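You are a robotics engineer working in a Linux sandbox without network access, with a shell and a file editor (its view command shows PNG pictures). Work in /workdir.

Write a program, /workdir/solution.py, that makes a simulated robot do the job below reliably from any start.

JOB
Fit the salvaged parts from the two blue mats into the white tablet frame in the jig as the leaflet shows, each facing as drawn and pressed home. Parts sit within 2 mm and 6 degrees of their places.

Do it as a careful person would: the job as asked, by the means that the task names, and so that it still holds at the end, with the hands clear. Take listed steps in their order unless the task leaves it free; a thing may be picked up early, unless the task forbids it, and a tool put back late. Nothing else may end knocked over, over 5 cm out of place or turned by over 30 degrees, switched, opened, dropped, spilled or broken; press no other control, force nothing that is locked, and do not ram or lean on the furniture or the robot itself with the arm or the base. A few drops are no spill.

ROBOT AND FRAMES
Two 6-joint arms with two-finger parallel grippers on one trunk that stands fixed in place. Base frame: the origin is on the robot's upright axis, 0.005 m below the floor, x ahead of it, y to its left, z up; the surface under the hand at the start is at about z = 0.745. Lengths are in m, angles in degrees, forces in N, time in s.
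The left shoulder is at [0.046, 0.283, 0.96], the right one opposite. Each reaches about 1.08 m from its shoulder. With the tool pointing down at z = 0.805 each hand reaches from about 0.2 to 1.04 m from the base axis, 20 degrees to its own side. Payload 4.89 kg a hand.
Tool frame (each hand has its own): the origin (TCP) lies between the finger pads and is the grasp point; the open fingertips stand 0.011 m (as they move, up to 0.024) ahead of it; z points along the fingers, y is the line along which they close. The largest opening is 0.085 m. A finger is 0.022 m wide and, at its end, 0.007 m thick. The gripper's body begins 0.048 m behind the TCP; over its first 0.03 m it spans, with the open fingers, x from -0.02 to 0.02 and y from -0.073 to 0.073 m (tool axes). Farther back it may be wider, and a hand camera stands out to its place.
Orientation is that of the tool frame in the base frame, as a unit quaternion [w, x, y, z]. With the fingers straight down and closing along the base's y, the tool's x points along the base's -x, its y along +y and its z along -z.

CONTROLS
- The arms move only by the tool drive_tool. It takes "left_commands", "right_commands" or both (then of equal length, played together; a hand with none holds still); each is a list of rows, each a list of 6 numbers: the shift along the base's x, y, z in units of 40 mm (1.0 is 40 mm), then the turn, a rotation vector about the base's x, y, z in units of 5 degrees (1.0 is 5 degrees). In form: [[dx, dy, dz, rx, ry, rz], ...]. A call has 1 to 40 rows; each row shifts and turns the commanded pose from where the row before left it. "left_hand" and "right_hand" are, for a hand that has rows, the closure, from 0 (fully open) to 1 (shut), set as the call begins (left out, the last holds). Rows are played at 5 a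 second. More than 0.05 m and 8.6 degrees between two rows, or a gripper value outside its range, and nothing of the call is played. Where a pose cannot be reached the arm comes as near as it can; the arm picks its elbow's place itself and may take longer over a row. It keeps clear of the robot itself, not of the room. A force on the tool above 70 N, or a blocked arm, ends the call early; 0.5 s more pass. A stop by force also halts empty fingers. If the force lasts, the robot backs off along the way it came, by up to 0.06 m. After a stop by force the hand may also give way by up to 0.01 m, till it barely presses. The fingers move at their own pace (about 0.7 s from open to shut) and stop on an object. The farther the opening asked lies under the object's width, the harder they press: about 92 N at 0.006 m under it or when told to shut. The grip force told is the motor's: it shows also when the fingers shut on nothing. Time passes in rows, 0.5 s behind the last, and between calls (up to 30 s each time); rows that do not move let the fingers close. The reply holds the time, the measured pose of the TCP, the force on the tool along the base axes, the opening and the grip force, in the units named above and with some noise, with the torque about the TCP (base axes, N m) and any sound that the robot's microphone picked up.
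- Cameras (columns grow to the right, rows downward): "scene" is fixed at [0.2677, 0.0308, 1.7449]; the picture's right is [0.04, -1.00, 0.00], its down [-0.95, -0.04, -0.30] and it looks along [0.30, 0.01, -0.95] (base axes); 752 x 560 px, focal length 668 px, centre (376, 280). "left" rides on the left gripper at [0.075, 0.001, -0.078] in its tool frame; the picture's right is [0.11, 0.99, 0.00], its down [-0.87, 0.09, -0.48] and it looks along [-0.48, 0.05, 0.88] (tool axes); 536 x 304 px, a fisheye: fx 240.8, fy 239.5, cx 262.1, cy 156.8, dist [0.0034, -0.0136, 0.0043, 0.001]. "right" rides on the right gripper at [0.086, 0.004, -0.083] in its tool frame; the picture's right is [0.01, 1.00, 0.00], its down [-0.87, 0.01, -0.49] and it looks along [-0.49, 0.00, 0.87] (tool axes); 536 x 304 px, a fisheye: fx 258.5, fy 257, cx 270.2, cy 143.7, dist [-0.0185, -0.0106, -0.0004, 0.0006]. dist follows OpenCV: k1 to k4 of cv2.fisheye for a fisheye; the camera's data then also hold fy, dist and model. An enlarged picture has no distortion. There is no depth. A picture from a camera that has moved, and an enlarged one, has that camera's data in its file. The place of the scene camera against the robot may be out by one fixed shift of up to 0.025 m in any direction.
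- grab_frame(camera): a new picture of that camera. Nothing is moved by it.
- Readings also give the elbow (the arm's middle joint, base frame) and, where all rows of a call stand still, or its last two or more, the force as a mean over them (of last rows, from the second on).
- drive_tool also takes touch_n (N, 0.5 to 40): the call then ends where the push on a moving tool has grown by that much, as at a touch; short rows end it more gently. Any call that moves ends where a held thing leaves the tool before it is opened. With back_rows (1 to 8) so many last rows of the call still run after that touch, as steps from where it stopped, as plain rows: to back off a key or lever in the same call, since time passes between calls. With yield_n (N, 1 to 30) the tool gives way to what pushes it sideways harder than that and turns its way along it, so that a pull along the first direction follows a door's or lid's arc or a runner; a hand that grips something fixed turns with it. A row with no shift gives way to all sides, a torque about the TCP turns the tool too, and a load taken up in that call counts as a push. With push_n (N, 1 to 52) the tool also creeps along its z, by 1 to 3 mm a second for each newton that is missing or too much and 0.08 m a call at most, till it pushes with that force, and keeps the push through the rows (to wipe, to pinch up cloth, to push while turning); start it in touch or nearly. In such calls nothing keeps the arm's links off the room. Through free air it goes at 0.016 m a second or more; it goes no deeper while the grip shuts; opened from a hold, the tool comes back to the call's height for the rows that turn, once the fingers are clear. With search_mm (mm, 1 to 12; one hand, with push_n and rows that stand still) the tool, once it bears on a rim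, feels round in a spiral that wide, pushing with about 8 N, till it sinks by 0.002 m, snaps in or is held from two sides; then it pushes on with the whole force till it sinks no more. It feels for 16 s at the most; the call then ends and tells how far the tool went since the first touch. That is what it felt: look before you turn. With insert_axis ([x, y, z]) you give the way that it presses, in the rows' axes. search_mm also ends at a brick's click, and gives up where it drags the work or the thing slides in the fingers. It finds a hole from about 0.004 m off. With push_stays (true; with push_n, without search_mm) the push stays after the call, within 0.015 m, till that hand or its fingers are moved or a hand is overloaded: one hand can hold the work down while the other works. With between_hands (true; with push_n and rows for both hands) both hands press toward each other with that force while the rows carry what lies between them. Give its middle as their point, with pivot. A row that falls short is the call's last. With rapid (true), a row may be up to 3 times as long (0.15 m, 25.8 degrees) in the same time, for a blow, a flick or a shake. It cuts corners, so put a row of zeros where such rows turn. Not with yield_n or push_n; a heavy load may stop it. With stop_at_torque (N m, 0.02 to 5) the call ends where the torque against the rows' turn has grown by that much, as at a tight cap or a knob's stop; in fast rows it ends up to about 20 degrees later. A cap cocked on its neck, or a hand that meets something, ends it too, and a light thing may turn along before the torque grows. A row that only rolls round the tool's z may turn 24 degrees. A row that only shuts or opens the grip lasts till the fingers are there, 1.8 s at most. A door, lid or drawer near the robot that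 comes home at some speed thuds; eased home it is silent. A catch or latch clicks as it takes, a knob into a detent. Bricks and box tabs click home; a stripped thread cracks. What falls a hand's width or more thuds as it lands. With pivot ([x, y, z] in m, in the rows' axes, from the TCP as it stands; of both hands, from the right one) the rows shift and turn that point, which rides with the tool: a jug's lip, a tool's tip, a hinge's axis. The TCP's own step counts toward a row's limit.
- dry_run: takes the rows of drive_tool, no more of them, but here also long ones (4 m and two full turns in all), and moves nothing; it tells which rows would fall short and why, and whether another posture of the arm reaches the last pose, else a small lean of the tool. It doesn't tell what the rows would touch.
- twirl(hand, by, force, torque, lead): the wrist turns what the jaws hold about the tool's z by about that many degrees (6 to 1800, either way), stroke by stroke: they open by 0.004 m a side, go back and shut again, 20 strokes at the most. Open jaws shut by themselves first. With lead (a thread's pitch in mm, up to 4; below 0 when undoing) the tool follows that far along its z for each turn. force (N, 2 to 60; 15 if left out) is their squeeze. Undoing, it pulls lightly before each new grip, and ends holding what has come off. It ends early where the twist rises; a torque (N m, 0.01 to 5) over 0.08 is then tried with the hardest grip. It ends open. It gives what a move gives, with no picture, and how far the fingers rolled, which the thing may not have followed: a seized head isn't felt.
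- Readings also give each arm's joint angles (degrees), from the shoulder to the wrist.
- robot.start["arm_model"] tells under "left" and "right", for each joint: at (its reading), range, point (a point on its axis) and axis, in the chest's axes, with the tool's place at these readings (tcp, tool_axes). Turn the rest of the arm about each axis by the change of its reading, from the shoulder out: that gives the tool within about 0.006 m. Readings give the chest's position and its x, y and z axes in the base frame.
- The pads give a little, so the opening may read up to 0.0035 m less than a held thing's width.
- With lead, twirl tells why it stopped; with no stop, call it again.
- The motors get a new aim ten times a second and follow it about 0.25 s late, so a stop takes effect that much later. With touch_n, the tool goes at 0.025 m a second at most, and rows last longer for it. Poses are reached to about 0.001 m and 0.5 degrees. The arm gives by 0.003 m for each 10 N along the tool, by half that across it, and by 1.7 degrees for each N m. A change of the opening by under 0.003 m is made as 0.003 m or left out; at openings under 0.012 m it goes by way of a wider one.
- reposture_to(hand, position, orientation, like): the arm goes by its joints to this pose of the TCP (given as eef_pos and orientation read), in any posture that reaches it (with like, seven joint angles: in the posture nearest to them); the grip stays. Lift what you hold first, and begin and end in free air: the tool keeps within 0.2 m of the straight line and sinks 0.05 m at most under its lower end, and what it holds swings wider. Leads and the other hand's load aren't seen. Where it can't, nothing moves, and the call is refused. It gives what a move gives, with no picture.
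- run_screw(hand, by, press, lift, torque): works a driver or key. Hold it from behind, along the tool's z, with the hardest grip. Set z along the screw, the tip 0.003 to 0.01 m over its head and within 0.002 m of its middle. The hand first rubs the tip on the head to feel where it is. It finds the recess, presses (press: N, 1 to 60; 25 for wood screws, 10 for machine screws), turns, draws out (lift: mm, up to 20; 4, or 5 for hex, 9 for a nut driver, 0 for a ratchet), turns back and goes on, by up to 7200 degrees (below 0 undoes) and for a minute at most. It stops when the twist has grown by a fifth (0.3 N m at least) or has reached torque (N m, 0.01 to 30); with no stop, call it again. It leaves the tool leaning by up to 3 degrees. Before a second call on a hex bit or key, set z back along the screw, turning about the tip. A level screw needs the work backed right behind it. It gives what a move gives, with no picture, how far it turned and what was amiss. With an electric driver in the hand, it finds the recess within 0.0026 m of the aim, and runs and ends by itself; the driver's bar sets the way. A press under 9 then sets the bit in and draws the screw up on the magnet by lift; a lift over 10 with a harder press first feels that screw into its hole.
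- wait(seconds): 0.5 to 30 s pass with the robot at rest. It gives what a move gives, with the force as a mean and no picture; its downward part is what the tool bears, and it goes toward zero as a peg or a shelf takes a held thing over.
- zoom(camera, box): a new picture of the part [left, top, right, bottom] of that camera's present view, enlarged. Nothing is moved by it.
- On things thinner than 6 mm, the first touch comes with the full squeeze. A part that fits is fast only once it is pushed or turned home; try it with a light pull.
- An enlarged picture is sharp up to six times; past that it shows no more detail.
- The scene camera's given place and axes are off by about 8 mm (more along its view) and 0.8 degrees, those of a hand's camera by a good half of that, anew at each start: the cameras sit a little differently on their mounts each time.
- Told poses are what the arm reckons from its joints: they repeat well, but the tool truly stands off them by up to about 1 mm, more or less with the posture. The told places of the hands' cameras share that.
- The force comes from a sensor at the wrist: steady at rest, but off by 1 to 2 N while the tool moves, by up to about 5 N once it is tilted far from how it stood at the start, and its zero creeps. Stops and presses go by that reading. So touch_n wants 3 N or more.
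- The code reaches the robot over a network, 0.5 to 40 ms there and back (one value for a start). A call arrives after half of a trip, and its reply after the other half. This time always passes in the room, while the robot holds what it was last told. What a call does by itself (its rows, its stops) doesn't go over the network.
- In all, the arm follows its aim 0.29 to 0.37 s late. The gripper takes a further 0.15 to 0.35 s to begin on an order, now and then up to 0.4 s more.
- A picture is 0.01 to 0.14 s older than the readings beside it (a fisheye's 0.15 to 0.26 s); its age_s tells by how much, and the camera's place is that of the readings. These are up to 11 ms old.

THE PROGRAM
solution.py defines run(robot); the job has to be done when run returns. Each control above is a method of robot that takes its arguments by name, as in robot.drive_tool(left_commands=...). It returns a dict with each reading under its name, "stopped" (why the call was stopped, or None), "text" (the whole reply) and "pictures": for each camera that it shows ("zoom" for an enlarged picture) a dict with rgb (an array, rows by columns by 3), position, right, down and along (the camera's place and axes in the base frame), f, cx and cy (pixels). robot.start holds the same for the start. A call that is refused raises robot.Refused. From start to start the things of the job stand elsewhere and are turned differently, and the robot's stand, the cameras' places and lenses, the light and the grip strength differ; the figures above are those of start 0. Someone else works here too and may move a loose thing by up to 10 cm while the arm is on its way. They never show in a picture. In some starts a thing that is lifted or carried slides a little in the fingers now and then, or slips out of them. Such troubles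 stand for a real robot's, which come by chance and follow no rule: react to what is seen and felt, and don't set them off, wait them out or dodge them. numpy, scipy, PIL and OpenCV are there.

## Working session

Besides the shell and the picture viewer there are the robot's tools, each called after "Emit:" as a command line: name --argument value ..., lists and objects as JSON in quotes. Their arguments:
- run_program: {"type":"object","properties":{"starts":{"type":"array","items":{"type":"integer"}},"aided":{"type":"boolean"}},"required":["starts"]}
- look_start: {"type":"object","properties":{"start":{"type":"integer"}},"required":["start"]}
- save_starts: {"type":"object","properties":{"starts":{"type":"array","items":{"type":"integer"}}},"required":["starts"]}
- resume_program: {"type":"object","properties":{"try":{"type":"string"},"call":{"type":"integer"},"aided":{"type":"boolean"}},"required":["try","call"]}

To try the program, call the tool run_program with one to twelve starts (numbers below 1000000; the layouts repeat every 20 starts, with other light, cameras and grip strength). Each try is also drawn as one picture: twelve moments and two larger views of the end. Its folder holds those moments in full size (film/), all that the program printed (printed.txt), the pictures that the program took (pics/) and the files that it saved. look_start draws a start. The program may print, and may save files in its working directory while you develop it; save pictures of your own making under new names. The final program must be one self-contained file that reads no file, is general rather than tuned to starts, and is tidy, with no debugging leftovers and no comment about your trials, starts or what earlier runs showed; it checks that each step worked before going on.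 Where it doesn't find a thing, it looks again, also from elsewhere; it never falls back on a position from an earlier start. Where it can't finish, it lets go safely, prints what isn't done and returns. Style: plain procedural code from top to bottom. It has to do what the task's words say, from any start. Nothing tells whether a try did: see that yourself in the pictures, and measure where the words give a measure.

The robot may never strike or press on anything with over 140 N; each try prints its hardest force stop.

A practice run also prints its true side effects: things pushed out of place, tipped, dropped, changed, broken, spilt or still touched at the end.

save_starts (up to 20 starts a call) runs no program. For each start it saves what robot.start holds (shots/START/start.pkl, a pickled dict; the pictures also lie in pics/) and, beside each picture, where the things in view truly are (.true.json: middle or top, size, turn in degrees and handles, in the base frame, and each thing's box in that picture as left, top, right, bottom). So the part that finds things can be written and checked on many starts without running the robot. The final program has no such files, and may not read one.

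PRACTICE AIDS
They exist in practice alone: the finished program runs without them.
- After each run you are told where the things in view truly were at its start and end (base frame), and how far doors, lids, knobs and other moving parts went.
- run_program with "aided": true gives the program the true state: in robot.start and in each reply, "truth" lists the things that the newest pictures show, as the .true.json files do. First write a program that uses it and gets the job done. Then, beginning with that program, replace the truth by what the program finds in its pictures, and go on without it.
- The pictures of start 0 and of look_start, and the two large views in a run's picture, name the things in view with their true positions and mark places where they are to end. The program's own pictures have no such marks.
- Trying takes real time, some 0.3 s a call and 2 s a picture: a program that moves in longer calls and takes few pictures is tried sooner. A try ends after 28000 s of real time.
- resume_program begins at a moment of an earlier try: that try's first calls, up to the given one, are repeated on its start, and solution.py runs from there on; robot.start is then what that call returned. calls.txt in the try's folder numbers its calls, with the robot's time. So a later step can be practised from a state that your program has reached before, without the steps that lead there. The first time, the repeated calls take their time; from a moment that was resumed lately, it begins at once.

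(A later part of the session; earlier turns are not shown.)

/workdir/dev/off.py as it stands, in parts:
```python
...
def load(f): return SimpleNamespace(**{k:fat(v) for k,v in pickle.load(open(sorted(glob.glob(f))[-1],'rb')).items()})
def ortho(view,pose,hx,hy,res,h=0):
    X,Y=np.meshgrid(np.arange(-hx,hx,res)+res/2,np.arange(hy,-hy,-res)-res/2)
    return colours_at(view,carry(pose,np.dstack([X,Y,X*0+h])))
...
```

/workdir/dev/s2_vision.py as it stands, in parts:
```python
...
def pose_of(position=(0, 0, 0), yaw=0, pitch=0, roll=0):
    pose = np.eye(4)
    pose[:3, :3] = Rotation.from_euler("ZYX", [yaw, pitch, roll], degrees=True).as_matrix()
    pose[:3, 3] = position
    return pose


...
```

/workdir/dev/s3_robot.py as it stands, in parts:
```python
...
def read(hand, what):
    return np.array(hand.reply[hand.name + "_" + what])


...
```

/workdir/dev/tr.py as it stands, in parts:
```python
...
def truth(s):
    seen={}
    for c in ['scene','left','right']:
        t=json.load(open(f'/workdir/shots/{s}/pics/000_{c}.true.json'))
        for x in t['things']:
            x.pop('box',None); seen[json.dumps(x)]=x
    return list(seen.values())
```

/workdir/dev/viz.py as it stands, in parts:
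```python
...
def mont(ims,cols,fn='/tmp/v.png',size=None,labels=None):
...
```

```bash
cd /workdir/dev && python3 sm.py ../runs/013_start9 ../runs/013_start34; grep -v "   \. " ../runs/013_start9/log.txt | head -60; ls ../runs/013_start9 | head -30; ls ../runs
```

```text
../runs/013_start9

chargi t0.3 g16/3.6 h0.8(0.1,0.1) L3.0 RE[0.3 0.1 z1.7 0.2] t1.9 b1.7 d1.8 s1.8 RU[0.0 0.1 z1.8 0.4] t2.0 b1.8 d1.8 s1.8 RU[0.2 0.3 z1.8 -0.0] t2.1 p1.8 16 30 p1.1 PR[0.2 0.3 z1.7 0.1] 
main   t-0.7 g17/4.5 h1.0(0.8,0.4) L1.6 RE[-0.2 0.3 z1.4 0.3] *snap* t-0.2 b-0.3 d-0.3 s-0.4 RU[-0.1 0.1 z0.3 0.2] t-0.4 p-0.6 16 30 p-1.0 PR[-0.1 0.1 z0.4 0.2] 
square t0.9 g17/4.1 h0.9(0.1,-0.3) L1.5 RE[0.1 0.2 z1.8 -1.3] *snap* t0.7 b0.5 d0.6 s0.6 RU[2.0 -0.8 z7.1 -1.4] t0.7 b0.5 d0.6 s0.5 RU[2.9 1.0 z4.5 2.6] t0.8 p0.6 16 30 p0.0 PR[2.0 -1.0 z7.4 -0.2] 
long   t0.3 g17/3.9 h0.9(-0.3,-0.1) L2.3 RE[0.1 0.1 z1.9 0.2] *snap* t0.7 b0.6 d0.6 s0.6 RU[0.0 -0.0 z0.1 0.2] t0.8 p0.6 16 30 p0.0 PR[0.0 -0.1 z0.3 0.3] 
flex   t0.7 g17/5.0 h0.5(0.1,0.1) L3.8 RE[0.3 0.3 z1.5 -1.2] t1.7 b1.5 d1.5 s1.5 RU[0.2 0.1 z1.6 -0.4] t1.7 b1.3 d1.3 s1.3 RU[-0.1 0.2 z1.8 0.2] t1.6 p1.2 16 *snap* 30 PR[-0.1 0.3 z0.5 0.3] 
headph t-0.0 g29/4.6 h0.8(-0.5,0.5) L1.2 S1.1 RE[-0.3 0.0 z1.1 0.2] t1.3 b1.1 d1.1 s1.2 RU[0.3 -0.1 z0.8 -1.3] t1.5 b1.2 d1.1 s1.1 RU[0.4 0.1 z1.1 0.2] t2.0 p1.6 16 30 p0.6 PR[0.1 -0.2 z1.0 0.2] 
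side   g39/3.3 h0.9(0.5,-0.1) L4.1 S1.7 RE[0.7 0.1 z1.4 0.1] t1.6 *snap* p0.2 PR[0.5 2.3 z-3.2 -2.0] 
camera t0.4 g22/3.4 h0.9(0.3,0.3) L1.5 S1.4 RE[-0.3 0.2 z1.3 -1.4] t1.6 b1.3 d1.4 s1.4 RU[0.3 0.0 z1.3 0.7] t1.5 *snap* b1.0 d0.2 s0.2 RU[0.0 0.1 z-0.2 -1.0] t0.6 p0.3 16 30 p-0.3 PR[-0.0 0.1 z0.1 -1.1] 
aerial t0.1 g20/3.9 h0.9(0.0,-0.0) L2.2 RE[-0.4 -0.1 z1.1 -0.2] t1.2 b1.0 d1.1 s1.1 RU[0.2 -0.2 z1.1 0.3] t1.2 b0.9 d0.9 s0.9 RU[0.1 0.0 z1.2 -0.1] t1.4 p1.1 16 30 p0.3 PR[-0.1 0.3 z1.1 -0.1] 
buzzer t0.9 g14/4.2 h0.5(0.6,-0.0) L1.1 S0.8 RE[0.4 0.2 z1.1 0.4] t1.4 b1.2 d1.2 s1.2 RU[0.3 -0.1 z0.9 0.3] t1.5 b1.2 d1.3 s1.2 RU[0.4 0.2 z1.0 -0.2] t1.5 p1.3 16 *snap* 30 PR[-0.0 0.1 z-0.3 -0.1] 
narrow t-0.5 g20/4.1 h0.4(0.1,-0.4) L2.7 RE[-0.0 0.3 z1.9 -0.8] t1.9 b1.6 d1.7 s1.7 RU[0.2 -0.0 z2.1 -0.5] t2.0 b1.6 d1.6 *snap* s0.4 RU[-0.0 0.1 z0.7 -0.1] t0.7 p0.4 16 30 p-0.4 PR[0.0 0.0 z0.9 -0.1] 
speake t0.8 g21/3.6 h0.8(0.6,-0.0) L1.2 S0.6 RE[0.1 0.2 z0.6 -0.3] t0.6 b0.4 d0.4 s0.4 RU[0.1 0.2 z0.1 -0.3] t0.4 p0.3 16 30 p-0.1 PR[0.1 0.2 z0.2 -0.3] 
speake t0.2 g20/3.6 h0.9(-0.1,-0.3) L1.7 S0.7 RE[-0.2 -0.0 z0.7 0.1] t1.2 b1.1 d1.1 s0.9 RU[-0.2 -0.1 z0.5 0.1] t0.7 p0.3 16 30 p-0.1 PR[-0.2 0.2 z-0.0 0.1] 
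batter t0.1 g16/2.9 h1.0(0.0,0.3) L0.6 RE[-0.1 -0.2 z0.1 -0.1] t0.7 p0.6 16 30 p0.4 PR[-0.2 -0.1 z-0.0 -0.1] 
batter t0.8 g16/4.0 h1.0(0.1,-0.3) L0.4 RE[-0.1 0.1 z-0.1 -0.1] t0.5 p0.4 16 30 p0.2 PR[-0.0 0.2 z-0.3 -0.1] 1126 1571 real 1947.557 cpu 188.724
../runs/013_start34

chargi t-1.8 g16/4.3 h0.4(-0.6,-0.6) L2.1 RE[-0.1 0.1 z2.0 0.3] *snap* t0.0 b-0.4 d-0.4 s-1.6 RU[-0.1 -0.2 z0.8 -0.0] t-0.8 b-1.3 d-1.3 s-1.4 RU[-0.1 -0.0 z0.8 -0.0] t-1.3 p-1.8 16 30 p-2.2 PR[-0.1 -0.1 z0.9 0.0] 
main   t-1.0 g17/4.6 h0.8(0.8,0.1) L3.0 RE[-0.4 -0.1 z1.7 -0.1] *snap* t-0.4 b-0.5 d-0.4 s-0.5 RU[-0.1 -0.0 z0.6 -0.0] t-0.1 b-0.3 d-0.3 s-0.4 RU[-0.2 -0.1 z0.7 -0.1] t-0.0 p-0.2 16 30 p-0.9 PR[-0.1 -0.0 z0.6 -0.1] 
square t0.0 g18/3.3 h1.0(-0.3,-0.7) L1.1 RE[-0.0 0.2 z0.8 -0.2] t1.3 b1.1 d1.1 s1.1 RU[-0.2 0.4 z0.9 1.5] t1.4 b1.0 d1.1 s1.1 RU[0.2 0.1 z1.1 -3.3] t1.4 p1.1 16 *snap* 30 PR[-0.1 0.2 z-0.2 -0.4] 
long   t0.0 g22/3.8 h0.8(-0.4,0.1) L1.4 RE[0.2 0.2 z0.8 -1.3] t1.4 b1.2 d1.2 s1.4 RU[-0.3 0.4 z0.9 0.7] t1.4 b0.9 d0.9 s1.0 RU[0.3 0.0 z0.9 1.8] t1.4 p1.1 16 *snap* 30 PR[-0.0 0.2 z-0.3 0.1] 
flex   t-0.3 g18/5.1 h0.6(0.0,0.7) L3.0 RE[-0.1 -0.1 z2.1 -0.3] t0.9 b0.6 d0.7 s0.6 RU[0.1 -0.4 z1.6 0.3] t1.2 b0.2 *snap* d-0.7 s-0.7 RU[-0.1 -0.0 z0.5 0.2] t-0.1 p-0.7 16 30 p-1.5 PR[-0.1 -0.1 z0.6 0.2] 
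headph t-0.6 g45/3.4 h0.7(-0.1,0.5) L0.8 S0.7 RE[-0.1 -0.3 z1.6 -0.6] t1.2 b1.0 d1.1 s0.9 RU[0.1 -0.2 z1.5 -1.1] t1.2 b-0.1 d-2.2 s-4.5 RU[0.3 0.2 z1.4 -0.3] t1.1 p-0.9 16 *snap* 30 PR[0.0 0.1 z0.1 -0.2] 
side   g75/4.6 h0.8(-0.7,0.4) L0.2 S0.1 RE[0.3 0.5 z0.6 -1.0] *snap* t-1.0 p-1.2 16 30 p-2.1 PR[0.4 -0.2 z0.1 -0.1] 
camera t-0.6 g22/3.3 h0.8(0.9,-0.4) L-0.6 S-1.1 RE[0.3 -2.6 z0.7 2.9] t0.1 b-0.2 d-0.7 s-0.5 RU[0.4 -2.7 z0.6 2.5] t-0.6 b-1.1 d-1.6 s-2.1 RU[0.8 -2.5 z-0.9 3.0] t0.1 p-0.5 16 30 p-2.2 PR[0.3 -2.4 z0.8 3.2] 
aerial t-0.0 g20/4.7 h0.9(0.7,-0.1) L1.2 RE[-0.2 0.1 z0.8 0.1] t-0.5 b-0.8 d-0.7 s-0.8 RU[-0.1 0.1 z1.2 0.5] t-0.4 *snap* b-1.8 d-1.9 s-1.9 RU[0.1 0.1 z-0.8 0.9] t-1.3 p-1.6 16 30 p-2.4 PR[-0.0 0.1 z-0.5 0.9] 
buzzer t-0.2 g22/4.4 h0.6(1.0,-0.0) L-0.4 S-0.5 RE[-0.1 -0.0 z0.6 0.0] *snap* t-0.9 b-1.0 d-0.9 s-1.0 RU[-0.0 0.2 z-0.7 0.1] t-0.8 p-1.0 16 30 p-2.0 PR[-0.0 0.1 z-0.5 0.1] 
narrow t-0.8 g22/3.7 h0.5(-0.4,-0.3) L1.2 RE[-0.8 0.1 z2.7 -0.0] *snap* t-1.1 b-1.3 d-1.1 s-1.1 RU[-0.0 0.0 z0.8 -0.0] t-1.2 b-2.4 d-3.5 s-3.5 RU[0.0 0.3 z0.3 -0.0] t-0.9 p-2.7 16 30 p-5.0 PR[0.0 0.2 z0.6 -0.0] 
speake t-0.3 g17/4.6 h0.9(-0.3,-0.4) L1.8 S1.6 RE[-0.1 -0.2 z1.2 0.3] t1.7 b1.7 d1.7 s1.5 RU[0.0 0.1 z0.6 0.3] t1.5 b0.7 d0.7 s0.6 RU[0.1 0.1 z0.2 0.2] t0.8 p0.6 16 30 p0.0 PR[0.0 0.1 z0.2 0.2] 
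speake t0.9 g16/4.4 h0.8(-0.6,0.1) L1.6 S1.1 RE[0.2 0.3 z0.8 0.2] t1.9 b1.9 d1.9 s1.8 RU[0.2 0.2 z1.0 0.3] t1.8 b1.7 d1.6 s1.5 RU[0.4 0.2 z0.7 0.2] t1.5 p1.3 16 30 p-0.0 PR[0.4 0.2 z-0.1 0.2] 
batter t-0.3 g18/4.0 h1.0(0.0,-0.0) L-0.0 RE[0.1 -0.1 z0.3 0.0] t0.4 p0.3 16 30 p0.0 PR[0.1 -0.2 z0.3 -0.0] 
batter t0.5 g17/3.0 h1.0(-0.1,-0.1) L1.2 RE[-0.1 0.2 z0.2 -0.2] t0.4 p0.3 16 30 p0.2 PR[-0.0 0.1 z0.2 -0.1] 1178 1570 real 1954.693 cpu 187.383
18 31 touch [0.82 0.72 0.17] t the tool's z of: [190.0, -150.0] / chest position: [0.0001, -0.0001, 0.96] / chest axes: [[1.0, 0.0, 0.0], [0.0, 1.0, 0.0], [0.0, 0.0, 1.0]] / stopped in row 17 (left hand): the force on the tool changed by as much as was asked; the commanded pose now lies on the row's line, as far along as the tool got
19 32 calibrate left 6 [-0.69 -0.13 -2.22  0.63  0.2  -0.04] 993.915 0.078 <565.47 56.40 758.40 | -92.57 0.06 -0.02>
41 66 touch [-0.39  0.44  1.21]  the tool's z of: [140.0, -200.0] / chest position: [0.0001, -0.0001, 0.96] / chest axes: [[1.0, 0.0, 0.0], [0.0, 1.0, 0.0], [0.0, 0.0, 1.0]] / stopped in row 17 (right hand): the force on the tool changed by as much as was asked; the commanded pose now lies on the row's line, as far along as the tool got
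42 67 calibrate right 6 [-0.96 -3.66  4.34 -0.09  0.17 -0.37] 993.619 0.118 <566.04 56.53 758.65 | -92.79 0.05 -0.04>
46 73 spot battery 0.940 <626.95 411.53 756.03 | -113.31 0.34 -0.17>
46 73 spot battery 0.940 <614.43 318.25 755.67 | -89.25 -0.32 0.21>
46 73 spot main board 0.889 <510.01 377.57 755.33 | 54.81 0.13 0.10>
46 73 spot charging board 0.833 <425.64 388.50 756.20 | -157.72 -0.04 -0.72>
46 73 spot speaker 0.969 <432.97 452.05 756.62 | -85.82 0.19 -0.01>
46 73 spot speaker 0.963 <592.34 -194.32 755.80 | -138.98 0.36 -0.19>
46 73 spot flex link 0.541 <458.14 -213.81 755.29 | -83.94 -0.59 0.28>
46 73 spot aerial block 0.952 <540.38 -318.04 756.14 | -65.66 -0.28 0.38>
46 73 spot narrow board 0.748 <607.58 -297.45 756.14 | -86.92 -0.30 0.40>
46 73 spot buzzer motor 0.915 <410.11 -301.66 755.20 | -76.51 0.16 0.43>
46 73 spot headphone jack 0.846 <398.64 -224.62 755.65 | 118.46 0.12 -0.03>
46 73 spot camera module 0.906 <469.38 -305.00 755.37 | -75.44 0.08 -0.06>
46 73 spot long shield can 0.982 <526.56 -192.80 755.78 | -57.27 -0.05 0.00>
46 73 spot square shield can 0.987 <528.85 -257.42 755.65 | -113.02 0.02 0.01>
46 73 spot side key 0.984 <416.18 327.36 755.40 | -97.35 -0.01 -0.01>
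46 73 ===== charging board left -67.721 -2.570
50 108 seen 0.859 0.833 <425.54 388.81 755.65 | -157.63 0.00 0.00> moved <-0.02 -0.33 -0.55 | 0.09 0.00 0.00>
53 113 touched 0.284
57 118 grip -0.151 16.1 depth 3.606 rose 0.000 [-0.2  0.   0.9] <0.24 0.43 -21.47 | -89.81 -0.19 0.13>
60 123 frame 0.993 <-0.29 0.06 -0.02 | -0.05 -0.08 0.04>
62 124 frame 0.992 <0.13 -0.20 -0.04 | 0.03 -0.01 0.02>
63 124 hover 0.820 <0.11 0.10 -0.06 | 0.17 -0.09 0.18> grip 21.4
65 128 landed <0.45 0.04 3.03 | 0.01 -0.06 0.03> tips 2.244
69 132 frame 0.999 <-0.23 -0.12 0.09 | 0.01 0.08 -0.04>
70 132   view 0.827 <0.40 0.11 1.88 | 0.16 0.45 -0.41>
72 135 frame 0.990 <0.23 0.30 -0.08 | -0.03 0.01 0.06>
73 135   view 0.884 <0.15 0.19 1.65 | 0.00 0.02 0.30>
75 138 frame 0.998 <-0.14 -0.05 -0.13 | 0.09 -0.10 -0.11>
76 138   view 0.833 <0.29 0.02 1.52 | -0.14 -0.39 0.08>
77 138 released <0.26 0.07 1.70 | 0.16 0.45 -0.41> pairs z [2.324 1.113 1.780] [[[0.506 -0.023 0.761] -93.000 0 [0.760 0.763]]]
80 146 top 1.91 
81 148   bear 1.71 
82 149   dragged [-0.  0. -0.] -0.000 1.81 
83 153   stirred 1.81 
86 158 frame 0.997 <0.08 -0.20 0.18 | -0.04 0.08 0.03>
87 158   view 0.836 <0.05 0.13 2.01 | 0.39 0.46 -0.40>
89 160 frame 0.991 <-0.02 0.17 0.14 | -0.06 0.04 0.05>
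90 160   view 0.886 <-0.05 0.29 1.66 | 0.29 -0.03 0.27>
92 164 frame 0.995 <-0.03 -0.13 -0.32 | 0.10 -0.11 -0.08>
93 164   view 0.787 <-0.08 -0.04 2.14 | 0.26 -0.17 0.25>
94 164 rubbed <0.00 0.14 1.77 | 0.39 0.46 -0.40> pairs z [2.142 1.524 1.754] [[[0.506 -0.022 0.761] -92.000 0 [0.760 0.763]]]
97 172 top 2.02 
98 173   bear 1.82 
99 175   dragged [-0.  0. -0.] -0.500 1.82 
100 179   stirred 1.82 
103 183 frame 1.000 <0.03 0.06 0.22 | -0.02 0.08 0.04>
104 183   view 0.801 <0.19 0.31 2.05 | -0.03 0.62 -0.48>
106 186 frame 0.988 <-0.04 0.18 0.01 | -0.08 0.04 0.08>
107 186   view 0.877 <0.11 0.58 1.56 | -0.14 -0.01 0.25>
109 189 frame 0.997 <-0.04 0.04 -0.26 | 0.08 -0.14 -0.11>
110 189   view 0.827 <0.19 0.27 1.74 | -0.20 -0.14 0.30>
111 189 rubbed <0.17 0.35 1.77 | -0.03 0.62 -0.48> pairs z [2.187 1.588 1.703] [[[0.506 -0.022 0.761] -93.000 0 [0.760 0.763]]]
114 198 top 2.14 
115 199   press 8 1.84 
116 201   press 16 1.64 
117 203   press 30 1.24 
calls.txt
film
film.png
k0050_pick_charging_board.pkl
k0063_hover_charging_board.pkl
k0077_released_charging_board.pkl
k0094_rubbed_charging_board.pkl
k0111_rubbed_charging_board.pkl
k0129_pressed_charging_board.pkl
k0133_pick_main_board.pkl
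k0146_hover_main_board.pkl
k0160_released_main_board.pkl
k0177_rubbed_main_board.pkl
k0195_pressed_main_board.pkl
k0200_pick_square_shield_can.pkl
k0213_hover_square_shield_can.pkl
k0227_released_square_shield_can.pkl
k0244_rubbed_square_shield_can.pkl
k0261_rubbed_square_shield_can.pkl
k0279_pressed_square_shield_can.pkl
k0283_pick_long_shield_can.pkl
k0296_hover_long_shield_can.pkl
k0310_released_long_shield_can.pkl
k0327_rubbed_long_shield_can.pkl
k0345_pressed_long_shield_can.pkl
k0349_pick_flex_link.pkl
k0362_hover_flex_link.pkl
k0376_released_flex_link.pkl
k0393_rubbed_flex_link.pkl
k0410_rubbed_flex_link.pkl
002_start1
003_start12
004_start0
005_start0
006_start0
007_start0
008_start0
008_start12
009_start0
009_start12
010_start1
010_start14
010_start16
010_start19
010_start2
010_start3
010_start4
010_start5
010_start6
010_start7
011_start0
011_start3
012_start21
012_start25
012_start28
012_start32
013_start11
013_start22
013_start34
013_start9
014_start9
015_start9
016_start9
```

View /workdir/start0/pics/000_scene.png

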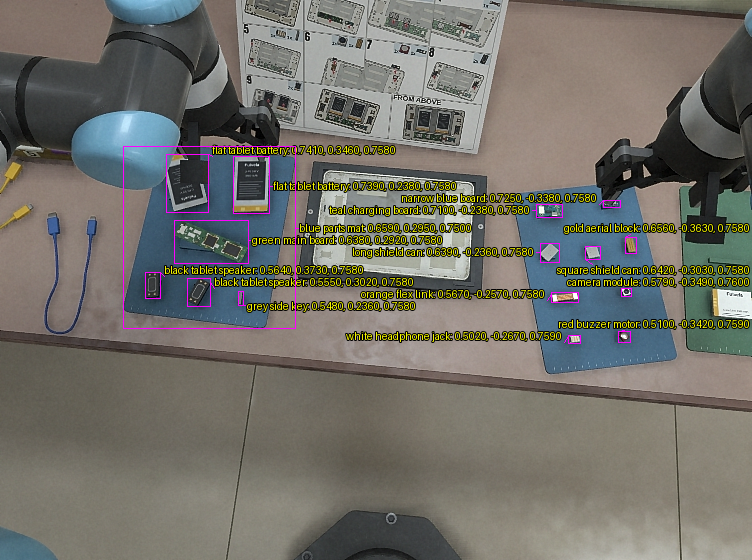

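```bash
cd /workdir/dev && sed -n 50,110p ../runs/013_start9/log.txt | cut -c1-330; grep -m3 heard ../runs/013_start9/log.txt | cut -c1-500; cat ../runs/016_start9/printed.txt; cat ../runs/015_start9/printed.txt;  cat ../runs/014_start9/printed.txt
```

```text
52 111    . l 1 {'left_hand': 1.0} [425.9 388.1 786.1] [-0.5  0.3  0.9] w 0.0 g 35 
53 113    . l 10 {'touch_n': 4} [425.9 388.1 782.4] [-0.2  0.4  1.3] w 0.0 g 33 stopped in row 7 (left hand): the force on the tool changed by as much as was asked; the commanded pose now lies on the row's line, as far along as the tool got
53 113 touched 0.284
54 114    . l 1  [425.6 387.9 789.1] [ 0.  -0.1  0.1] w 0.0 g 35 
55 115    . l 3 {'left_hand': 0.39} [426.4 388.9 787.4] [-0.7 -0.1  0.3] w 51.6 g 0 
56 116    . l 4  [425.  388.9 777.4] [-0.3 -0.1  0.3] w 51.6 g 0 
57 118    . l 1 {'left_hand': 0.57} [425.  388.8 777.4] [-0.2  0.   0.9] w 39.6 g 16 
57 118 grip -0.151 16.1 depth 3.606 rose 0.000 [-0.2  0.   0.9] <0.24 0.43 -21.47 | -89.81 -0.19 0.13>
58 119    . l 4  [424.8 388.8 803.6] [-0.4  0.   0.3] w 39.6 g 21 
59 123    . l 16  [504.7 -22.6 803.5] [-0.2 -0.1  0.4] w 39.6 g 21 
60 123 frame 0.993 <-0.29 0.06 -0.02 | -0.05 -0.08 0.04>
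61 124    . l 4  [504.7 -22.4 787.2] [-0.1  0.   0.5] w 39.6 g 21 
62 124 frame 0.992 <0.13 -0.20 -0.04 | 0.03 -0.01 0.02>
63 124 hover 0.820 <0.11 0.10 -0.06 | 0.17 -0.09 0.18> grip 21.4
64 126    . l 3  [504.7 -22.4 787.3] [-0.5  0.3  0.8] w 39.6 g 21 
65 128    . l 12 {'touch_n': 4} [504.8 -22.6 782.9] [0.1 0.  1.1] w 39.6 g 21 stopped in row 8 (left hand): the force on the tool changed by as much as was asked; the commanded pose now lies on the row's line, as far along as the tool got
65 128 landed <0.45 0.04 3.03 | 0.01 -0.06 0.03> tips 2.244
66 130    . l 1 {'left_hand': 0.49} [504.8 -22.6 782.9] [-0.5  0.   0.5] w 44.0 g 0 
67 130    . l 1  [504.6 -22.3 806.6] [-0.4  0.   0.5] w 44.0 g 0 
68 132    . l 5 {'left_hand': 0.0} [549.3 -21.5 829.6] [ 0.  -0.4  1.2] w 85.2 g 0 
69 132 frame 0.999 <-0.23 -0.12 0.09 | 0.01 0.08 -0.04>
70 132   view 0.827 <0.40 0.11 1.88 | 0.16 0.45 -0.41>
71 135    . l 9 {'left_hand': 0.0} [516.4 -10.1 840. ] [-0.3 -0.1  0.5] w 85.2 g 0 
72 135 frame 0.990 <0.23 0.30 -0.08 | -0.03 0.01 0.06>
73 135   view 0.884 <0.15 0.19 1.65 | 0.00 0.02 0.30>
74 138    . l 14 {'left_hand': 0.0} [517.  -32.4 839.7] [-0.3  0.2  0.7] w 85.2 g 0 
75 138 frame 0.998 <-0.14 -0.05 -0.13 | 0.09 -0.10 -0.11>
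76 138   view 0.833 <0.29 0.02 1.52 | -0.14 -0.39 0.08>
77 138 released <0.26 0.07 1.70 | 0.16 0.45 -0.41> pairs z [2.324 1.113 1.780] [[[0.506 -0.023 0.761] -93.000 0 [0.760 0.763]]]
78 143    . l 19 {'left_hand': 1.0} [507.6 -22.5 794.4] [-0.1 -0.1  0.9] w 0.0 g 31 
79 144    . l 1 {'left_hand': 1.0} [507.6 -22.6 794.5] [-0.3  0.1  1.1] w 0.0 g 31 
80 146    . l 14 {'touch_n': 4} [507.1 -22.6 786.7] [ 0.  -0.1  1.3] w 0.0 g 33 stopped in row 10 (left hand): the force on the tool changed by as much as was asked; the commanded pose now lies on the row's line, as far along as the tool got
80 146 top 1.91 
81 148    . l 3 {'push_n': 4} [507.2 -22.7 786.5] [-1.   0.3  5.8] w 0.0 g 33 
81 148   bear 1.71 
82 149    . l 3 {'push_n': 4} [507.2 -22.6 786.6] [-0.6  0.3  3.9] w 0.0 g 33 
82 149   dragged [-0.  0. -0.] -0.000 1.81 
83 153    . l 17 {'push_n': 4} [507.1 -22.4 786.6] [-1.  -0.7  3.7] w 0.0 g 33 
83 153   stirred 1.81 
84 154    . l 1  [506.5 -22.1 804.7] [-0.4  0.1  0.4] w 0.0 g 32 
85 158    . l 14 {'left_hand': 0.0} [548.5 -20.7 830.9] [ 0.2 -0.4  1.6] w 85.2 g 0 
86 158 frame 0.997 <0.08 -0.20 0.18 | -0.04 0.08 0.03>
87 158   view 0.836 <0.05 0.13 2.01 | 0.39 0.46 -0.40>
88 160    . l 9 {'left_hand': 0.0} [516.8  -9.8 839.9] [-0.4  0.1  0.2] w 85.2 g 0 
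89 160 frame 0.991 <-0.02 0.17 0.14 | -0.06 0.04 0.05>
90 160   view 0.886 <-0.05 0.29 1.66 | 0.29 -0.03 0.27>
91 164    . l 14 {'left_hand': 0.0} [518.4 -32.6 839.8] [-0.3  0.6  0.5] w 85.2 g 0 
92 164 frame 0.995 <-0.03 -0.13 -0.32 | 0.10 -0.11 -0.08>
93 164   view 0.787 <-0.08 -0.04 2.14 | 0.26 -0.17 0.25>
94 164 rubbed <0.00 0.14 1.77 | 0.39 0.46 -0.40> pairs z [2.142 1.524 1.754] [[[0.506 -0.022 0.761] -92.000 0 [0.760 0.763]]]
95 168    . l 19 {'left_hand': 1.0} [503.8 -22.4 793.8] [-0.5  0.3  0.6] w 0.0 g 35 
96 169    . l 1 {'left_hand': 1.0} [503.9 -22.4 793.9] [-0.1  0.2  0.5] w 0.0 g 35 
97 172    . l 14 {'touch_n': 4} [504.3 -22.7 786.8] [-0.2 -0.1  1.5] w 0.0 g 33 stopped in row 11 (left hand): the force on the tool changed by as much as was asked; the commanded pose now lies on the row's line, as far along as the tool got
97 172 top 2.02 
98 173    . l 3 {'push_n': 8} [504.4 -22.8 786.6] [-1.7  1.4  7.6] w 0.0 g 33 
98 173   bear 1.82 
99 175    . l 3 {'push_n': 8} [504.4 -22.8 786.6] [-2.1  1.4  7.9] w 0.0 g 33 
99 175   dragged [-0.  0. -0.] -0.500 1.82 
100 179    . l 17 {'push_n': 8} [504.5 -22.9 786.6] [-2.4  1.4  7.6] w 0.0 g 33 
100 179   stirred 1.82 
101 180    . l 1  [504.2 -22.6 803.2] [-0.6  0.7  0.2] w 0.0 g 34 
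163 264    . l 14 {'touch_n': 4} [510.2  72.  785.7] [-0.1  0.1  1.6] w 0.0 g 33 heard: snap / stopped in row 12 (left hand): the force on the tool changed by as much as was asked; the commanded pose now lies on the row's line, as far along as the tool got
230 356    . r 14 {'touch_n': 4} [511.   71.9 788.4] [-0.2 -0.8 -0.1] w 0.0 g 32 heard: snap / stopped in row 10 (right hand): the force on the tool changed by as much as was asked; the commanded pose now lies on the row's line, as far along as the tool got
313 472    . r 14 {'touch_n': 4} [512.6 109.9 788.2] [-0.6 -0.1  0.3] w 0.0 g 33 heard: snap / stopped in row 12 (right hand): the force on the tool changed by as much as was asked; the commanded pose now lies on the row's line, as far along as the tool got
push 20 [506.9 -22.3 786.2] [-2.9  3.2 18.8] [-0.01 -0.05  0.02] 
step [-1.  1.] [506.7 -22.2 786.2] [ 0.   1.7 20.5] [-0.03 -0.04  0.03] 
step [0. 1.] [506.8 -21.9 786.2] [-0.8 -0.2 20.6] [-0.07 -0.08  0.03] 
push 30 [506.8 -21.9 786. ] [-2.9  1.1 30.1] [-0.05  0.    0.08] 
step [-1.  0.] [506.4 -21.6 785.9] [-0.4  0.  29.3] [-0.08 -0.1   0.04] 
step [-0.  0.] [506.3 -21.4 785.9] [-0.2  0.  29.3] [-0.07 -0.08  0.03] 
push 40 [506.2 -21.7 784.9] [-2.7  0.7 38.9] [-0.02  0.01  0.05] SNAP
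step (-1, 0.5) [505.9 -21.8 786.5] [ 2.   0.  11.5] 
step (-1, 0.5) [504.9 -21.4 786.3] [ 6.3 -1.7 12.9] 
step (-1, 0.5) [503.5 -20.5 786.9] [ 6.1 -2.2  9.9] 
step (-1, 0.5) [501.8 -19.6 786.3] [ 6.4 -1.8 11.2] 
step (1, -0.5) [502.  -19.8 786.3] [ 2.4 -0.1 13.4] 
step (1, -0.5) [502.3 -20.2 786.3] [-1.9  1.4 12.8] 
step (1, -0.5) [503.  -20.7 786.6] [-6.2  4.8 13.8] 
step (1, -0.5) [504.2 -21.3 786.4] [-7.3  4.  11.9] 
step (0, 1) [504.6 -20.9 786.4] [-6.3 -0.9 10.8] 
step (0, 1) [504.6 -20.6 786.3] [-5.2 -4.4 10.5] 
step (0, 1) [505.6 -19.3 786.4] [-4.7 -6.2 11.7] 
step (0, -1) [505.6 -19.4 786.4] [-4.9 -3.4 12.3] 
step (0, -1) [505.7 -19.9 786.5] [-5.4  2.4 11.3] 
step (0, -1) [505.8 -20.8 786.3] [-4.2  7.  11.1] 
17.3, 90.4, -35.9]
right_elbow: [-0.037, -0.3411, 1.3661]
left joints allow a turn about the tool's z of: [290.0, -50.0]
the left tool went since the first touch: [-0.0001, 0.0018, 0.0001]
chest position: [-0.0001, -0.0001, 0.96]
chest axes: [[1.0, 0.0, 0.0003], [0.0, 1.0, 0.0], [-0.0003, 0.0, 1.0]]
search [505.5 -18.8 786.8] [-6.8 -1.8  9.9] 
tap 4 [506.6 -22.2 786.5] [-0.5 -0.1  1.3] [ 0.   -0.11  0.03] 
tap 8 [506.6 -22.5 786.5] [-0.4  0.3  1.7] [-0.08 -0.09  0.03] 
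tap 14 [506.7 -22.3 786.7] [-0.8  0.7  2.2] [-0.04 -0.09  0.03] 
tap 24 [506.5 -22.4 786.9] [-1.2  0.8  2.7] [-0.02 -0.07  0.04] 
long 20 [506.6 -22.5 786.4] [-5.3  4.  21.9] [0.08 0.   0.04] 
step [1 0] [506.6 -22.5 786.4] [-4.7  4.1 19.7] [0.01 0.03 0.05] 
step [-1  0] [506.7 -22.6 786.4] [-4.5  3.7 19.6] [0.06 0.04 0.04] 
step [-1  0] [506.4 -22.5 786.4] [-0.3  1.6 20.9] [-0.01 -0.11  0.04] 
step [1 0] [506.4 -22.5 786.4] [-2.3  2.9 21.2] [ 0.01 -0.04  0.02] 
step [0 1] [506.6 -22.4 786.4] [-3.   0.6 21.1] [-0.04 -0.05  0.06] 
step [ 0 -1] [506.6 -22.5 786.4] [-1.9  2.4 19. ] [-0.01 -0.04  0.04] 
step [ 0 -1] [506.7 -22.7 786.4] [-4.1  6.4 19.9] [0.09 0.01 0.04] 
step [0 1] [506.6 -22.6 786.4] [-2.2  2.7 19.1] [ 0.02 -0.05  0.04] 
step [3 0] [507.  -22.6 786.4] [-10.5   3.8  22.9] [0.06 0.16 0.11] 
step [-3  0] [506.8 -22.6 786.4] [-2.8  3.3 19.3] [-0.07 -0.06  0.02] 
step [-3  0] [506.1 -22.3 786.1] [ 4.6  1.7 18.3] [-0.02 -0.23  0.07] 
step [3 0] [506.6 -22.5 786.1] [-4.   3.8 21.4] [ 0.03 -0.05  0.  ] 
step [0 3] [506.8 -21.9 786.3] [-3.1 -2.9 18.8] [-0.15 -0.03  0.05] 
step [ 0 -3] [506.8 -22.2 786.3] [-2.   1.6 18.8] [-0.04 -0.09  0.05] 
step [ 0 -3] [507.  -22.9 786.2] [-2.8 11.2 20.1] [ 0.1  -0.06  0.1 ] 
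```

```bash
cd /workdir/dev && ls ../runs/013_start9/film; cat t9.py; cat viz.py; cat tr.py
```

```text
00_0s.png
01_38s.png
02_119s.png
03_173s.png
04_240s.png
05_378s.png
06_525s.png
07_809s.png
08_950s.png
09_1114s.png
10_1373s.png
11_1571s.png
exec(open('off.py').read())
from collections import defaultdict
from multiprocessing import Pool
def one(s):
    R=defaultdict(list)
    for f in sorted(glob.glob(f'../runs/013_start{s}/k*pick_*')):
        d=load(f);n=f.split('pick_')[1][:-4].replace('_',' ');m=build_model(n,d.scale)
        for i,v in enumerate(d.views):
            q,p=recognise(v,m,d.pose,12,180 if i==0 else 5);ce=colour_error(v,m,p)
            R[n,'pick%d'%i].append((q,ce,length((p-d.pose)[:2,3])))
    for f in sorted(glob.glob(f'../runs/013_start{s}/k*[se][se]ed_*')):
        d=load(f);n=f.split('ed_',1)[1][:-4].replace('_',' ');m=build_model(n,d.scale);v=d.views[0]
        q,p=recognise(v,m,pose_of((0,0,0.8)),10,180);ce=colour_error(v,m,p)
        e=v.camera[:3,3];c=e+(p[:3,3]-e)*(0.8-e[2])/(p[2,3]-e[2])
        R[n,'in'].append((q,ce,length(c[:2])))
    for f in sorted(glob.glob(f'../runs/013_start{s}/k*hover_*')):
        d=load(f);n=f.split('hover_')[1][:-4].replace('_',' ');m=build_model(n,d.scale);v=d.views[1]
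        q,p=recognise(v,m,d.guess,6,3);ce=colour_error(v,m,p)
        e=v.camera[:3,3];c=e+(p[:3,3]-e)*(d.guess[2,3]-e[2])/(p[2,3]-e[2])
        R[n,'hov'].append((q,ce,*(d.tool[:3,:2].T@(c-d.guess[:3,3]))))
    return R
cv2.setNumThreads(1)
A=defaultdict(list)
for R in Pool(2).map(one,(9,11,22,34)):
    for k in R: A[k]+=R[k]
for n in DRAWINGS:
    if n=='frame':continue
    print('%-8s'%n[:8],' | '.join('%s q%.2f c%.2f d%.1f'%(k,np.min(A[n,k],0)[0],*np.max(A[n,k],0)[1:3]) for k in('pick0','pick1','in')),'| hov',' '.join('%.2f(%.1f,%.1f)'%(a[0],a[2],a[3]) for a in A[n,'hov'][:5]))
import cv2,numpy as np,pickle
def mont(ims,cols,fn='/tmp/v.png',size=None,labels=None):
    out=[]
    for i,im in enumerate(ims):
        im=np.clip(im,0,255).astype(np.uint8)
        if im.ndim==2: im=np.dstack([im]*3)
        if size: 
            k=min(size[0]/im.shape[1],size[1]/im.shape[0]); im=cv2.resize(im,None,fx=k,fy=k,interpolation=cv2.INTER_AREA if k<1 else cv2.INTER_CUBIC)
        im=np.ascontiguousarray(im)
        if labels: cv2.putText(im,str(labels[i]),(2,12),0,0.42,(255,255,0),1)
        out.append(im)
    H=max(i.shape[0] for i in out);W=max(i.shape[1] for i in out)
    rows=(len(out)+cols-1)//cols
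    M=np.zeros((rows*H,cols*W,3),np.uint8)
    for i,im in enumerate(out): M[i//cols*H:i//cols*H+im.shape[0],i%cols*W:i%cols*W+im.shape[1]]=im
    cv2.imwrite(fn,M[...,::-1])
import json,pickle
def truth(s):
    seen={}
    for c in ['scene','left','right']:
        t=json.load(open(f'/workdir/shots/{s}/pics/000_{c}.true.json'))
        for x in t['things']:
            x.pop('box',None); seen[json.dumps(x)]=x
    return list(seen.values())
```

```bash
cd /workdir/dev && cat > t10.py <<'E'
exec(open('off.py').read())
d=load('../runs/013_start9/k*pressed_battery*');d0=load('../runs/013_start9/k*released_charging*')
ims=[ortho(x.wides[0],x.frames[0],170,120,0.5) for x in (d0,d)]
mont(ims,2)
E
python3 t10.py; python3 - <<'E'
import sys; sys.path.insert(0,'/workdir/dev')
from tr import truth
for t in truth(0): print(t)
E
```

```text
{'name': 'flat tablet battery', 'centre': [0.741, 0.346, 0.758], 'size': [0.055, 0.098, 0.004], 'yaw': 109.0, 'tilt': 0, 'foot_top_z': [0.756, 0.76]}
{'name': 'flat tablet battery', 'centre': [0.739, 0.238, 0.758], 'size': [0.055, 0.098, 0.004], 'yaw': -87.0, 'tilt': 0, 'foot_top_z': [0.756, 0.76]}
{'name': 'black tablet speaker', 'centre': [0.564, 0.373, 0.758], 'size': [0.02, 0.039, 0.005], 'yaw': 97.0, 'tilt': 0, 'foot_top_z': [0.756, 0.761]}
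{'name': 'black tablet speaker', 'centre': [0.555, 0.302, 0.758], 'size': [0.02, 0.039, 0.005], 'yaw': 67.0, 'tilt': 0, 'foot_top_z': [0.756, 0.761]}
{'name': 'green main board', 'centre': [0.638, 0.292, 0.758], 'size': [0.118, 0.027, 0.004], 'yaw': 69.0, 'tilt': 0, 'foot_top_z': [0.756, 0.76]}
{'name': 'teal charging board', 'centre': [0.71, -0.238, 0.758], 'size': [0.039, 0.02, 0.003], 'yaw': -89.0, 'tilt': 0, 'foot_top_z': [0.757, 0.76]}
{'name': 'long shield can', 'centre': [0.639, -0.236, 0.758], 'size': [0.025, 0.018, 0.003], 'yaw': 138.0, 'tilt': 0, 'foot_top_z': [0.757, 0.759]}
{'name': 'square shield can', 'centre': [0.642, -0.303, 0.758], 'size': [0.018, 0.018, 0.003], 'yaw': -76.0, 'tilt': 0, 'foot_top_z': [0.757, 0.759]}
{'name': 'orange flex link', 'centre': [0.567, -0.257, 0.758], 'size': [0.039, 0.012, 0.003], 'yaw': -81.0, 'tilt': 0, 'foot_top_z': [0.757, 0.76]}
{'name': 'white headphone jack', 'centre': [0.502, -0.267, 0.759], 'size': [0.016, 0.009, 0.005], 'yaw': -81.0, 'tilt': 0, 'foot_top_z': [0.757, 0.762]}
{'name': 'gold aerial block', 'centre': [0.656, -0.363, 0.758], 'size': [0.012, 0.024, 0.004], 'yaw': -81.0, 'tilt': 0, 'foot_top_z': [0.757, 0.76]}
{'name': 'camera module', 'centre': [0.579, -0.349, 0.76], 'size': [0.011, 0.011, 0.006], 'yaw': 106.0, 'tilt': 0, 'foot_top_z': [0.757, 0.763]}
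{'name': 'red buzzer motor', 'centre': [0.51, -0.342, 0.759], 'size': [0.013, 0.013, 0.005], 'yaw': 126.0, 'tilt': 0, 'foot_top_z': [0.757, 0.762]}
{'name': 'narrow blue board', 'centre': [0.725, -0.338, 0.758], 'size': [0.025, 0.01, 0.003], 'yaw': 90.0, 'tilt': 0, 'foot_top_z': [0.757, 0.76]}
{'name': 'grey side key', 'centre': [0.548, 0.236, 0.758], 'size': [0.004, 0.021, 0.005], 'yaw': -92.0, 'tilt': 0, 'foot_top_z': [0.756, 0.761]}
{'name': 'blue parts mat', 'centre': [0.659, 0.295, 0.75], 'size': [0.222, 0.291, 0.011], 'yaw': -95.0, 'tilt': 0, 'foot_top_z': [0.745, 0.756]}
```

View /tmp/v.png

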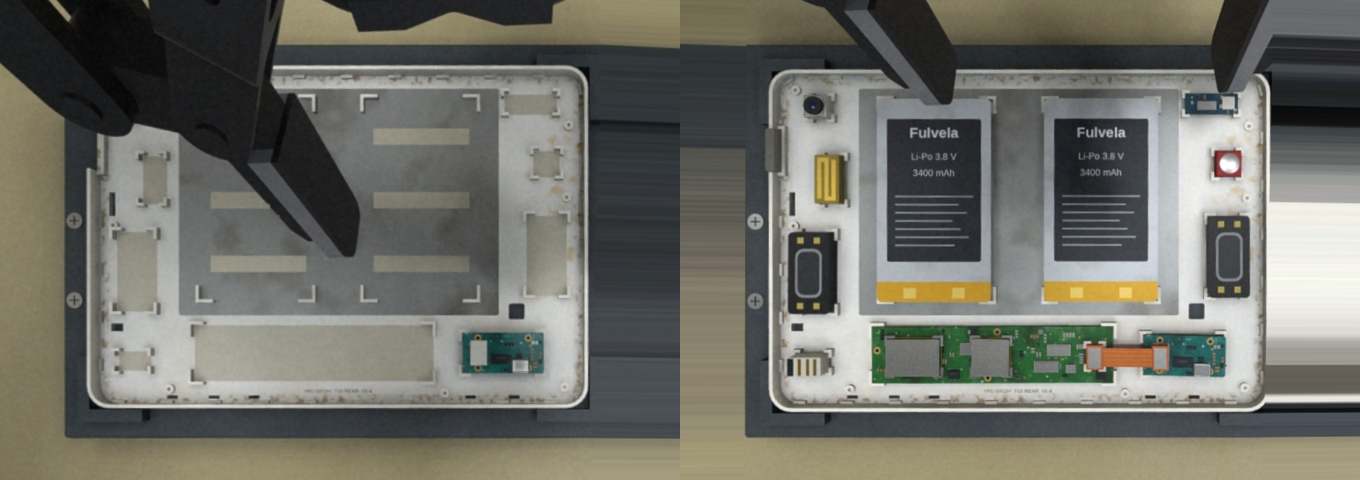

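```bash
cd /workdir/dev && python3 sm.py ../runs/013_start{9,11,22,34} | grep -E "^side|^speak"; for s in 9 11 22 34; do sed -n '/===== side/,/===== camera/p' ../runs/013_start$s/log.txt | grep -E "grip|hover|landed|stirred|  view|top" | cut -c1-150; echo; done; cat > t10.py <<'E'
exec(open('off.py').read())
ims=[]
for s in (9,11,22,34):
    d=load(f'../runs/013_start{s}/k*pressed_headphone*');ims.append(ortho(d.wides[0],d.frames[0]@pose_of(np.array((-120.55,44.45,0))*d.scale),12,18,0.12,4))
    d=load(f'../runs/013_start{s}/k*hover_side*');ims.append(ortho(d.views[1],d.frame@pose_of(np.array((-120.55,44.45,0))*d.scale),12,18,0.12,13))
    d=load(f'../runs/013_start{s}/k*pressed_side*');ims.append(ortho(d.views[0],pose_of((0.45,-0.15,0)),12,18,0.12,5))
mont(ims,6)
E
python3 t10.py
```

```text
side   g39/3.3 h0.9(0.5,-0.1) L4.1 S1.7 RE[0.7 0.1 z1.4 0.1] t1.6 *snap* p0.2 PR[0.5 2.3 z-3.2 -2.0] 
speake t0.8 g21/3.6 h0.8(0.6,-0.0) L1.2 S0.6 RE[0.1 0.2 z0.6 -0.3] t0.6 b0.4 d0.4 s0.4 RU[0.1 0.2 z0.1 -0.3] t0.4 p0.3 16 30 p-0.1 PR[0.1 0.2 z0.2 -0.3] 
speake t0.2 g20/3.6 h0.9(-0.1,-0.3) L1.7 S0.7 RE[-0.2 -0.0 z0.7 0.1] t1.2 b1.1 d1.1 s0.9 RU[-0.2 -0.1 z0.5 0.1] t0.7 p0.3 16 30 p-0.1 PR[-0.2 0.2 z-0.0 0.1] 
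side   g35/3.8 h0.5(-0.0,0.3) L0.6 S0.5 RE[0.5 -0.1 z1.6 -0.2] *snap* t-0.3 p-0.5 16 30 p-1.3 PR[0.5 -0.2 z0.1 -0.2] 
speake t-0.1 g18/3.3 h0.9(-0.2,0.0) L0.2 S0.2 RE[0.2 0.2 z0.2 -0.2] t-0.1 p-0.2 16 30 p-0.6 PR[0.1 0.1 z0.2 -0.2] 
speake t-0.1 g18/4.3 h0.8(0.0,-0.2) L1.4 S1.3 RE[0.1 0.1 z0.7 0.1] t0.3 b0.2 d0.2 s0.2 RU[0.1 0.1 z-0.3 0.3] t0.3 p0.1 16 30 p-0.4 PR[-0.0 -0.0 z0.2 0.2] 
side   g56/3.8 h0.8(-0.3,-0.3) L-1.8 *snap* S-2.4 RE[0.5 -0.2 z0.4 0.2] t-2.6 p-3.0 16 30 p-3.7 PR[0.3 -0.3 z0.7 0.2] 
speake t0.5 g17/3.8 h0.9(0.2,-0.2) L1.1 S0.8 RE[-0.4 0.0 z1.3 -1.6] t0.6 b0.1 d0.1 s0.1 RU[0.2 0.1 z0.1 0.1] t0.1 p-0.3 16 30 p-1.0 PR[-0.2 0.0 z0.2 -0.0] 
speake t-0.1 g21/3.8 h0.9(-0.2,-0.1) L0.9 S0.8 RE[0.2 0.3 z0.5 0.2] t0.4 p-0.1 16 30 p-0.5 PR[0.1 0.2 z-0.1 0.1] 
side   g75/4.6 h0.8(-0.7,0.4) L0.2 S0.1 RE[0.3 0.5 z0.6 -1.0] *snap* t-1.0 p-1.2 16 30 p-2.1 PR[0.4 -0.2 z0.1 -0.1] 
speake t-0.3 g17/4.6 h0.9(-0.3,-0.4) L1.8 S1.6 RE[-0.1 -0.2 z1.2 0.3] t1.7 b1.7 d1.7 s1.5 RU[0.0 0.1 z0.6 0.3] t1.5 b0.7 d0.7 s0.6 RU[0.1 0.1 z0.2 0.2] t0.8 p0.6 16 30 p0.0 PR[0.0 0.1 z0.2 0.2] 
speake t0.9 g16/4.4 h0.8(-0.6,0.1) L1.6 S1.1 RE[0.2 0.3 z0.8 0.2] t1.9 b1.9 d1.9 s1.8 RU[0.2 0.2 z1.0 0.3] t1.8 b1.7 d1.6 s1.5 RU[0.4 0.2 z0.7 0.2] t1.5 p1.3 16 30 p-0.0 PR[0.4 0.2 z-0.1 0.2] 
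519 761 grip -0.174 39.0 depth 3.332 rose 0.100 [-0.7  0.   1.2] <-0.10 0.01 -26.00 | -90.18 0.14 0.45>
525 767 hover 0.930 <0.46 -0.06 -0.00 | -0.04 0.01 -0.02> grip 39.3
527 770    . l 12 {'touch_n': 4} [616.7 174.8 788.4] [-1.   0.4  1. ] w 4.0 g 40 stopped in row 5 (left hand): the force on the tool changed by as muc
527 770 landed <0.47 -0.04 4.07 | 0.09 0.00 -0.22> tips 6.215
528 775 stirred <0.98 -0.32 1.67 | 0.09 0.00 -0.22> tips 3.815
533 779   view 0.930 <0.77 -0.22 0.90 | 0.14 0.06 0.00>
536 782   view 0.824 <0.29 0.63 0.10 | 0.05 0.20 0.01>
539 785   view 0.961 <0.69 0.41 0.56 | 0.08 0.04 0.28>
543 791    . l 14 {'touch_n': 4} [615.8 173.3 788.8] [-0.8  0.   2. ] w 0.0 g 33 stopped in row 11 (left hand): the force on the tool changed by as mu
543 791 top 1.56 
548 796   view 0.694 <0.91 4.30 0.34 | -2.04 0.03 -0.04>
551 799   view 0.974 <0.32 0.13 -0.26 | 0.10 1.86 -0.00>
554 802   view 0.858 <0.28 0.54 0.62 | 0.00 0.13 0.05>

551 735 grip -0.184 34.7 depth 3.832 rose -0.600 [-0.6 -1.1  1.4] <0.33 0.04 -24.82 | -90.20 0.20 -0.16>
557 740 hover 0.511 <-0.01 0.26 -0.00 | -0.21 0.00 -0.01> grip 35.2
559 744    . l 12 {'touch_n': 4} [643.5 281.3 772.9] [-0.1 -0.5  1. ] w 4.0 g 36 stopped in row 9 (left hand): the force on the tool changed by as muc
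559 744 landed <0.35 -0.13 0.62 | -0.16 -0.07 0.40> tips 1.571
560 748 stirred <0.08 -0.25 0.52 | -0.04 0.05 0.30> tips 1.471
565 752   view 0.895 <0.55 -0.52 0.00 | -0.22 0.00 0.01>
568 754   view 0.927 <0.72 0.36 1.30 | -0.26 -1.44 0.26>
571 758   view 0.983 <0.48 0.18 1.00 | -0.19 0.19 0.14>
575 764    . l 14 {'touch_n': 4} [643.5 282.  776.3] [-0.2 -0.4  1.2] w 0.0 g 29 heard: snap / stopped in row 12 (left hand): the force on the tool ch
575 764 top -0.31 SNAP
583 773   view 0.953 <0.46 -0.33 0.68 | -0.17 -0.05 0.09>
586 776   view 0.848 <0.36 0.11 -0.11 | -0.21 1.21 0.04>
589 780   view 0.841 <-0.03 -0.48 0.94 | -0.01 0.81 0.21>

520 721 grip -0.011 55.5 depth 3.777 rose 0.000 [ 0.   0.1 -0.1] <0.04 0.84 -25.63 | -90.21 0.21 0.25>
526 726 hover 0.846 <-0.26 -0.29 -0.00 | 0.08 -0.01 -0.01> grip 55.3
528 731    . l 12 {'touch_n': 4} [609.  129.8 776.4] [0.3 0.1 1.5] w 4.3 g 55 stopped in row 12 (left hand): the force on the tool changed by as much 
528 731 landed <0.04 0.03 -1.76 | 0.18 -0.05 0.33> tips 0.006
529 736 stirred <-0.26 -0.20 -2.36 | 0.18 -0.13 0.09> tips -0.593
534 740   view 0.936 <0.50 -0.31 0.82 | 0.20 -0.06 0.02>
537 743   view 0.870 <0.42 0.15 -0.20 | 0.41 -0.00 0.07>
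540 747   view 0.966 <0.25 -0.20 0.60 | 0.41 0.25 -0.01>
544 754    . l 14 {'touch_n': 4} [609.6 129.6 779.2] [-0.4  0.3  0.7] w 0.0 g 49 stopped in row 12 (left hand): the force on the tool changed by as mu
544 754 top -2.59 
552 763   view 0.946 <0.08 -0.40 0.86 | 0.17 -0.06 0.01>
555 766   view 0.875 <0.37 0.22 -0.23 | 0.43 -0.00 0.08>
558 770   view 0.960 <0.29 -0.25 0.61 | 0.42 0.27 -0.01>

552 766 grip -0.036 75.4 depth 4.633 rose 0.000 [ 0.5 -0.5  0.4] <0.30 -0.09 -24.95 | -90.18 -0.01 -0.11>
558 771 hover 0.800 <-0.71 0.40 0.00 | 0.25 -0.03 0.04> grip 75.2
560 775    . l 12 {'touch_n': 4} [663.5 193.5 783.9] [ 0.9 -0.4  0.8] w 4.4 g 75 stopped in row 11 (left hand): the force on the tool changed by as mu
560 775 landed <-0.36 0.14 0.17 | -0.23 -0.14 -0.04> tips 1.244
561 780 stirred <0.46 0.09 0.06 | -0.34 -0.36 -0.10> tips 1.136
566 785   view 0.791 <0.14 1.26 0.69 | -1.01 -0.01 0.01>
569 788   view 0.950 <0.17 0.33 0.46 | -0.32 0.00 0.30>
572 791   view 0.949 <0.28 -0.17 1.07 | -0.28 -0.13 0.09>
576 799    . l 14 {'touch_n': 4} [665.3 193.1 787.5] [ 0.8 -1.2  1.4] w 0.0 g 69 heard: snap / stopped in row 13 (left hand): the force on the tool ch
576 799 top -1.01 SNAP
584 809   view 0.964 <0.30 -0.29 1.12 | -0.12 -0.00 0.04>
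587 811   view 0.862 <0.50 0.01 -0.01 | -0.11 -0.01 0.11>
590 815   view 0.960 <0.11 -0.38 0.67 | -0.09 -0.88 0.12>
```

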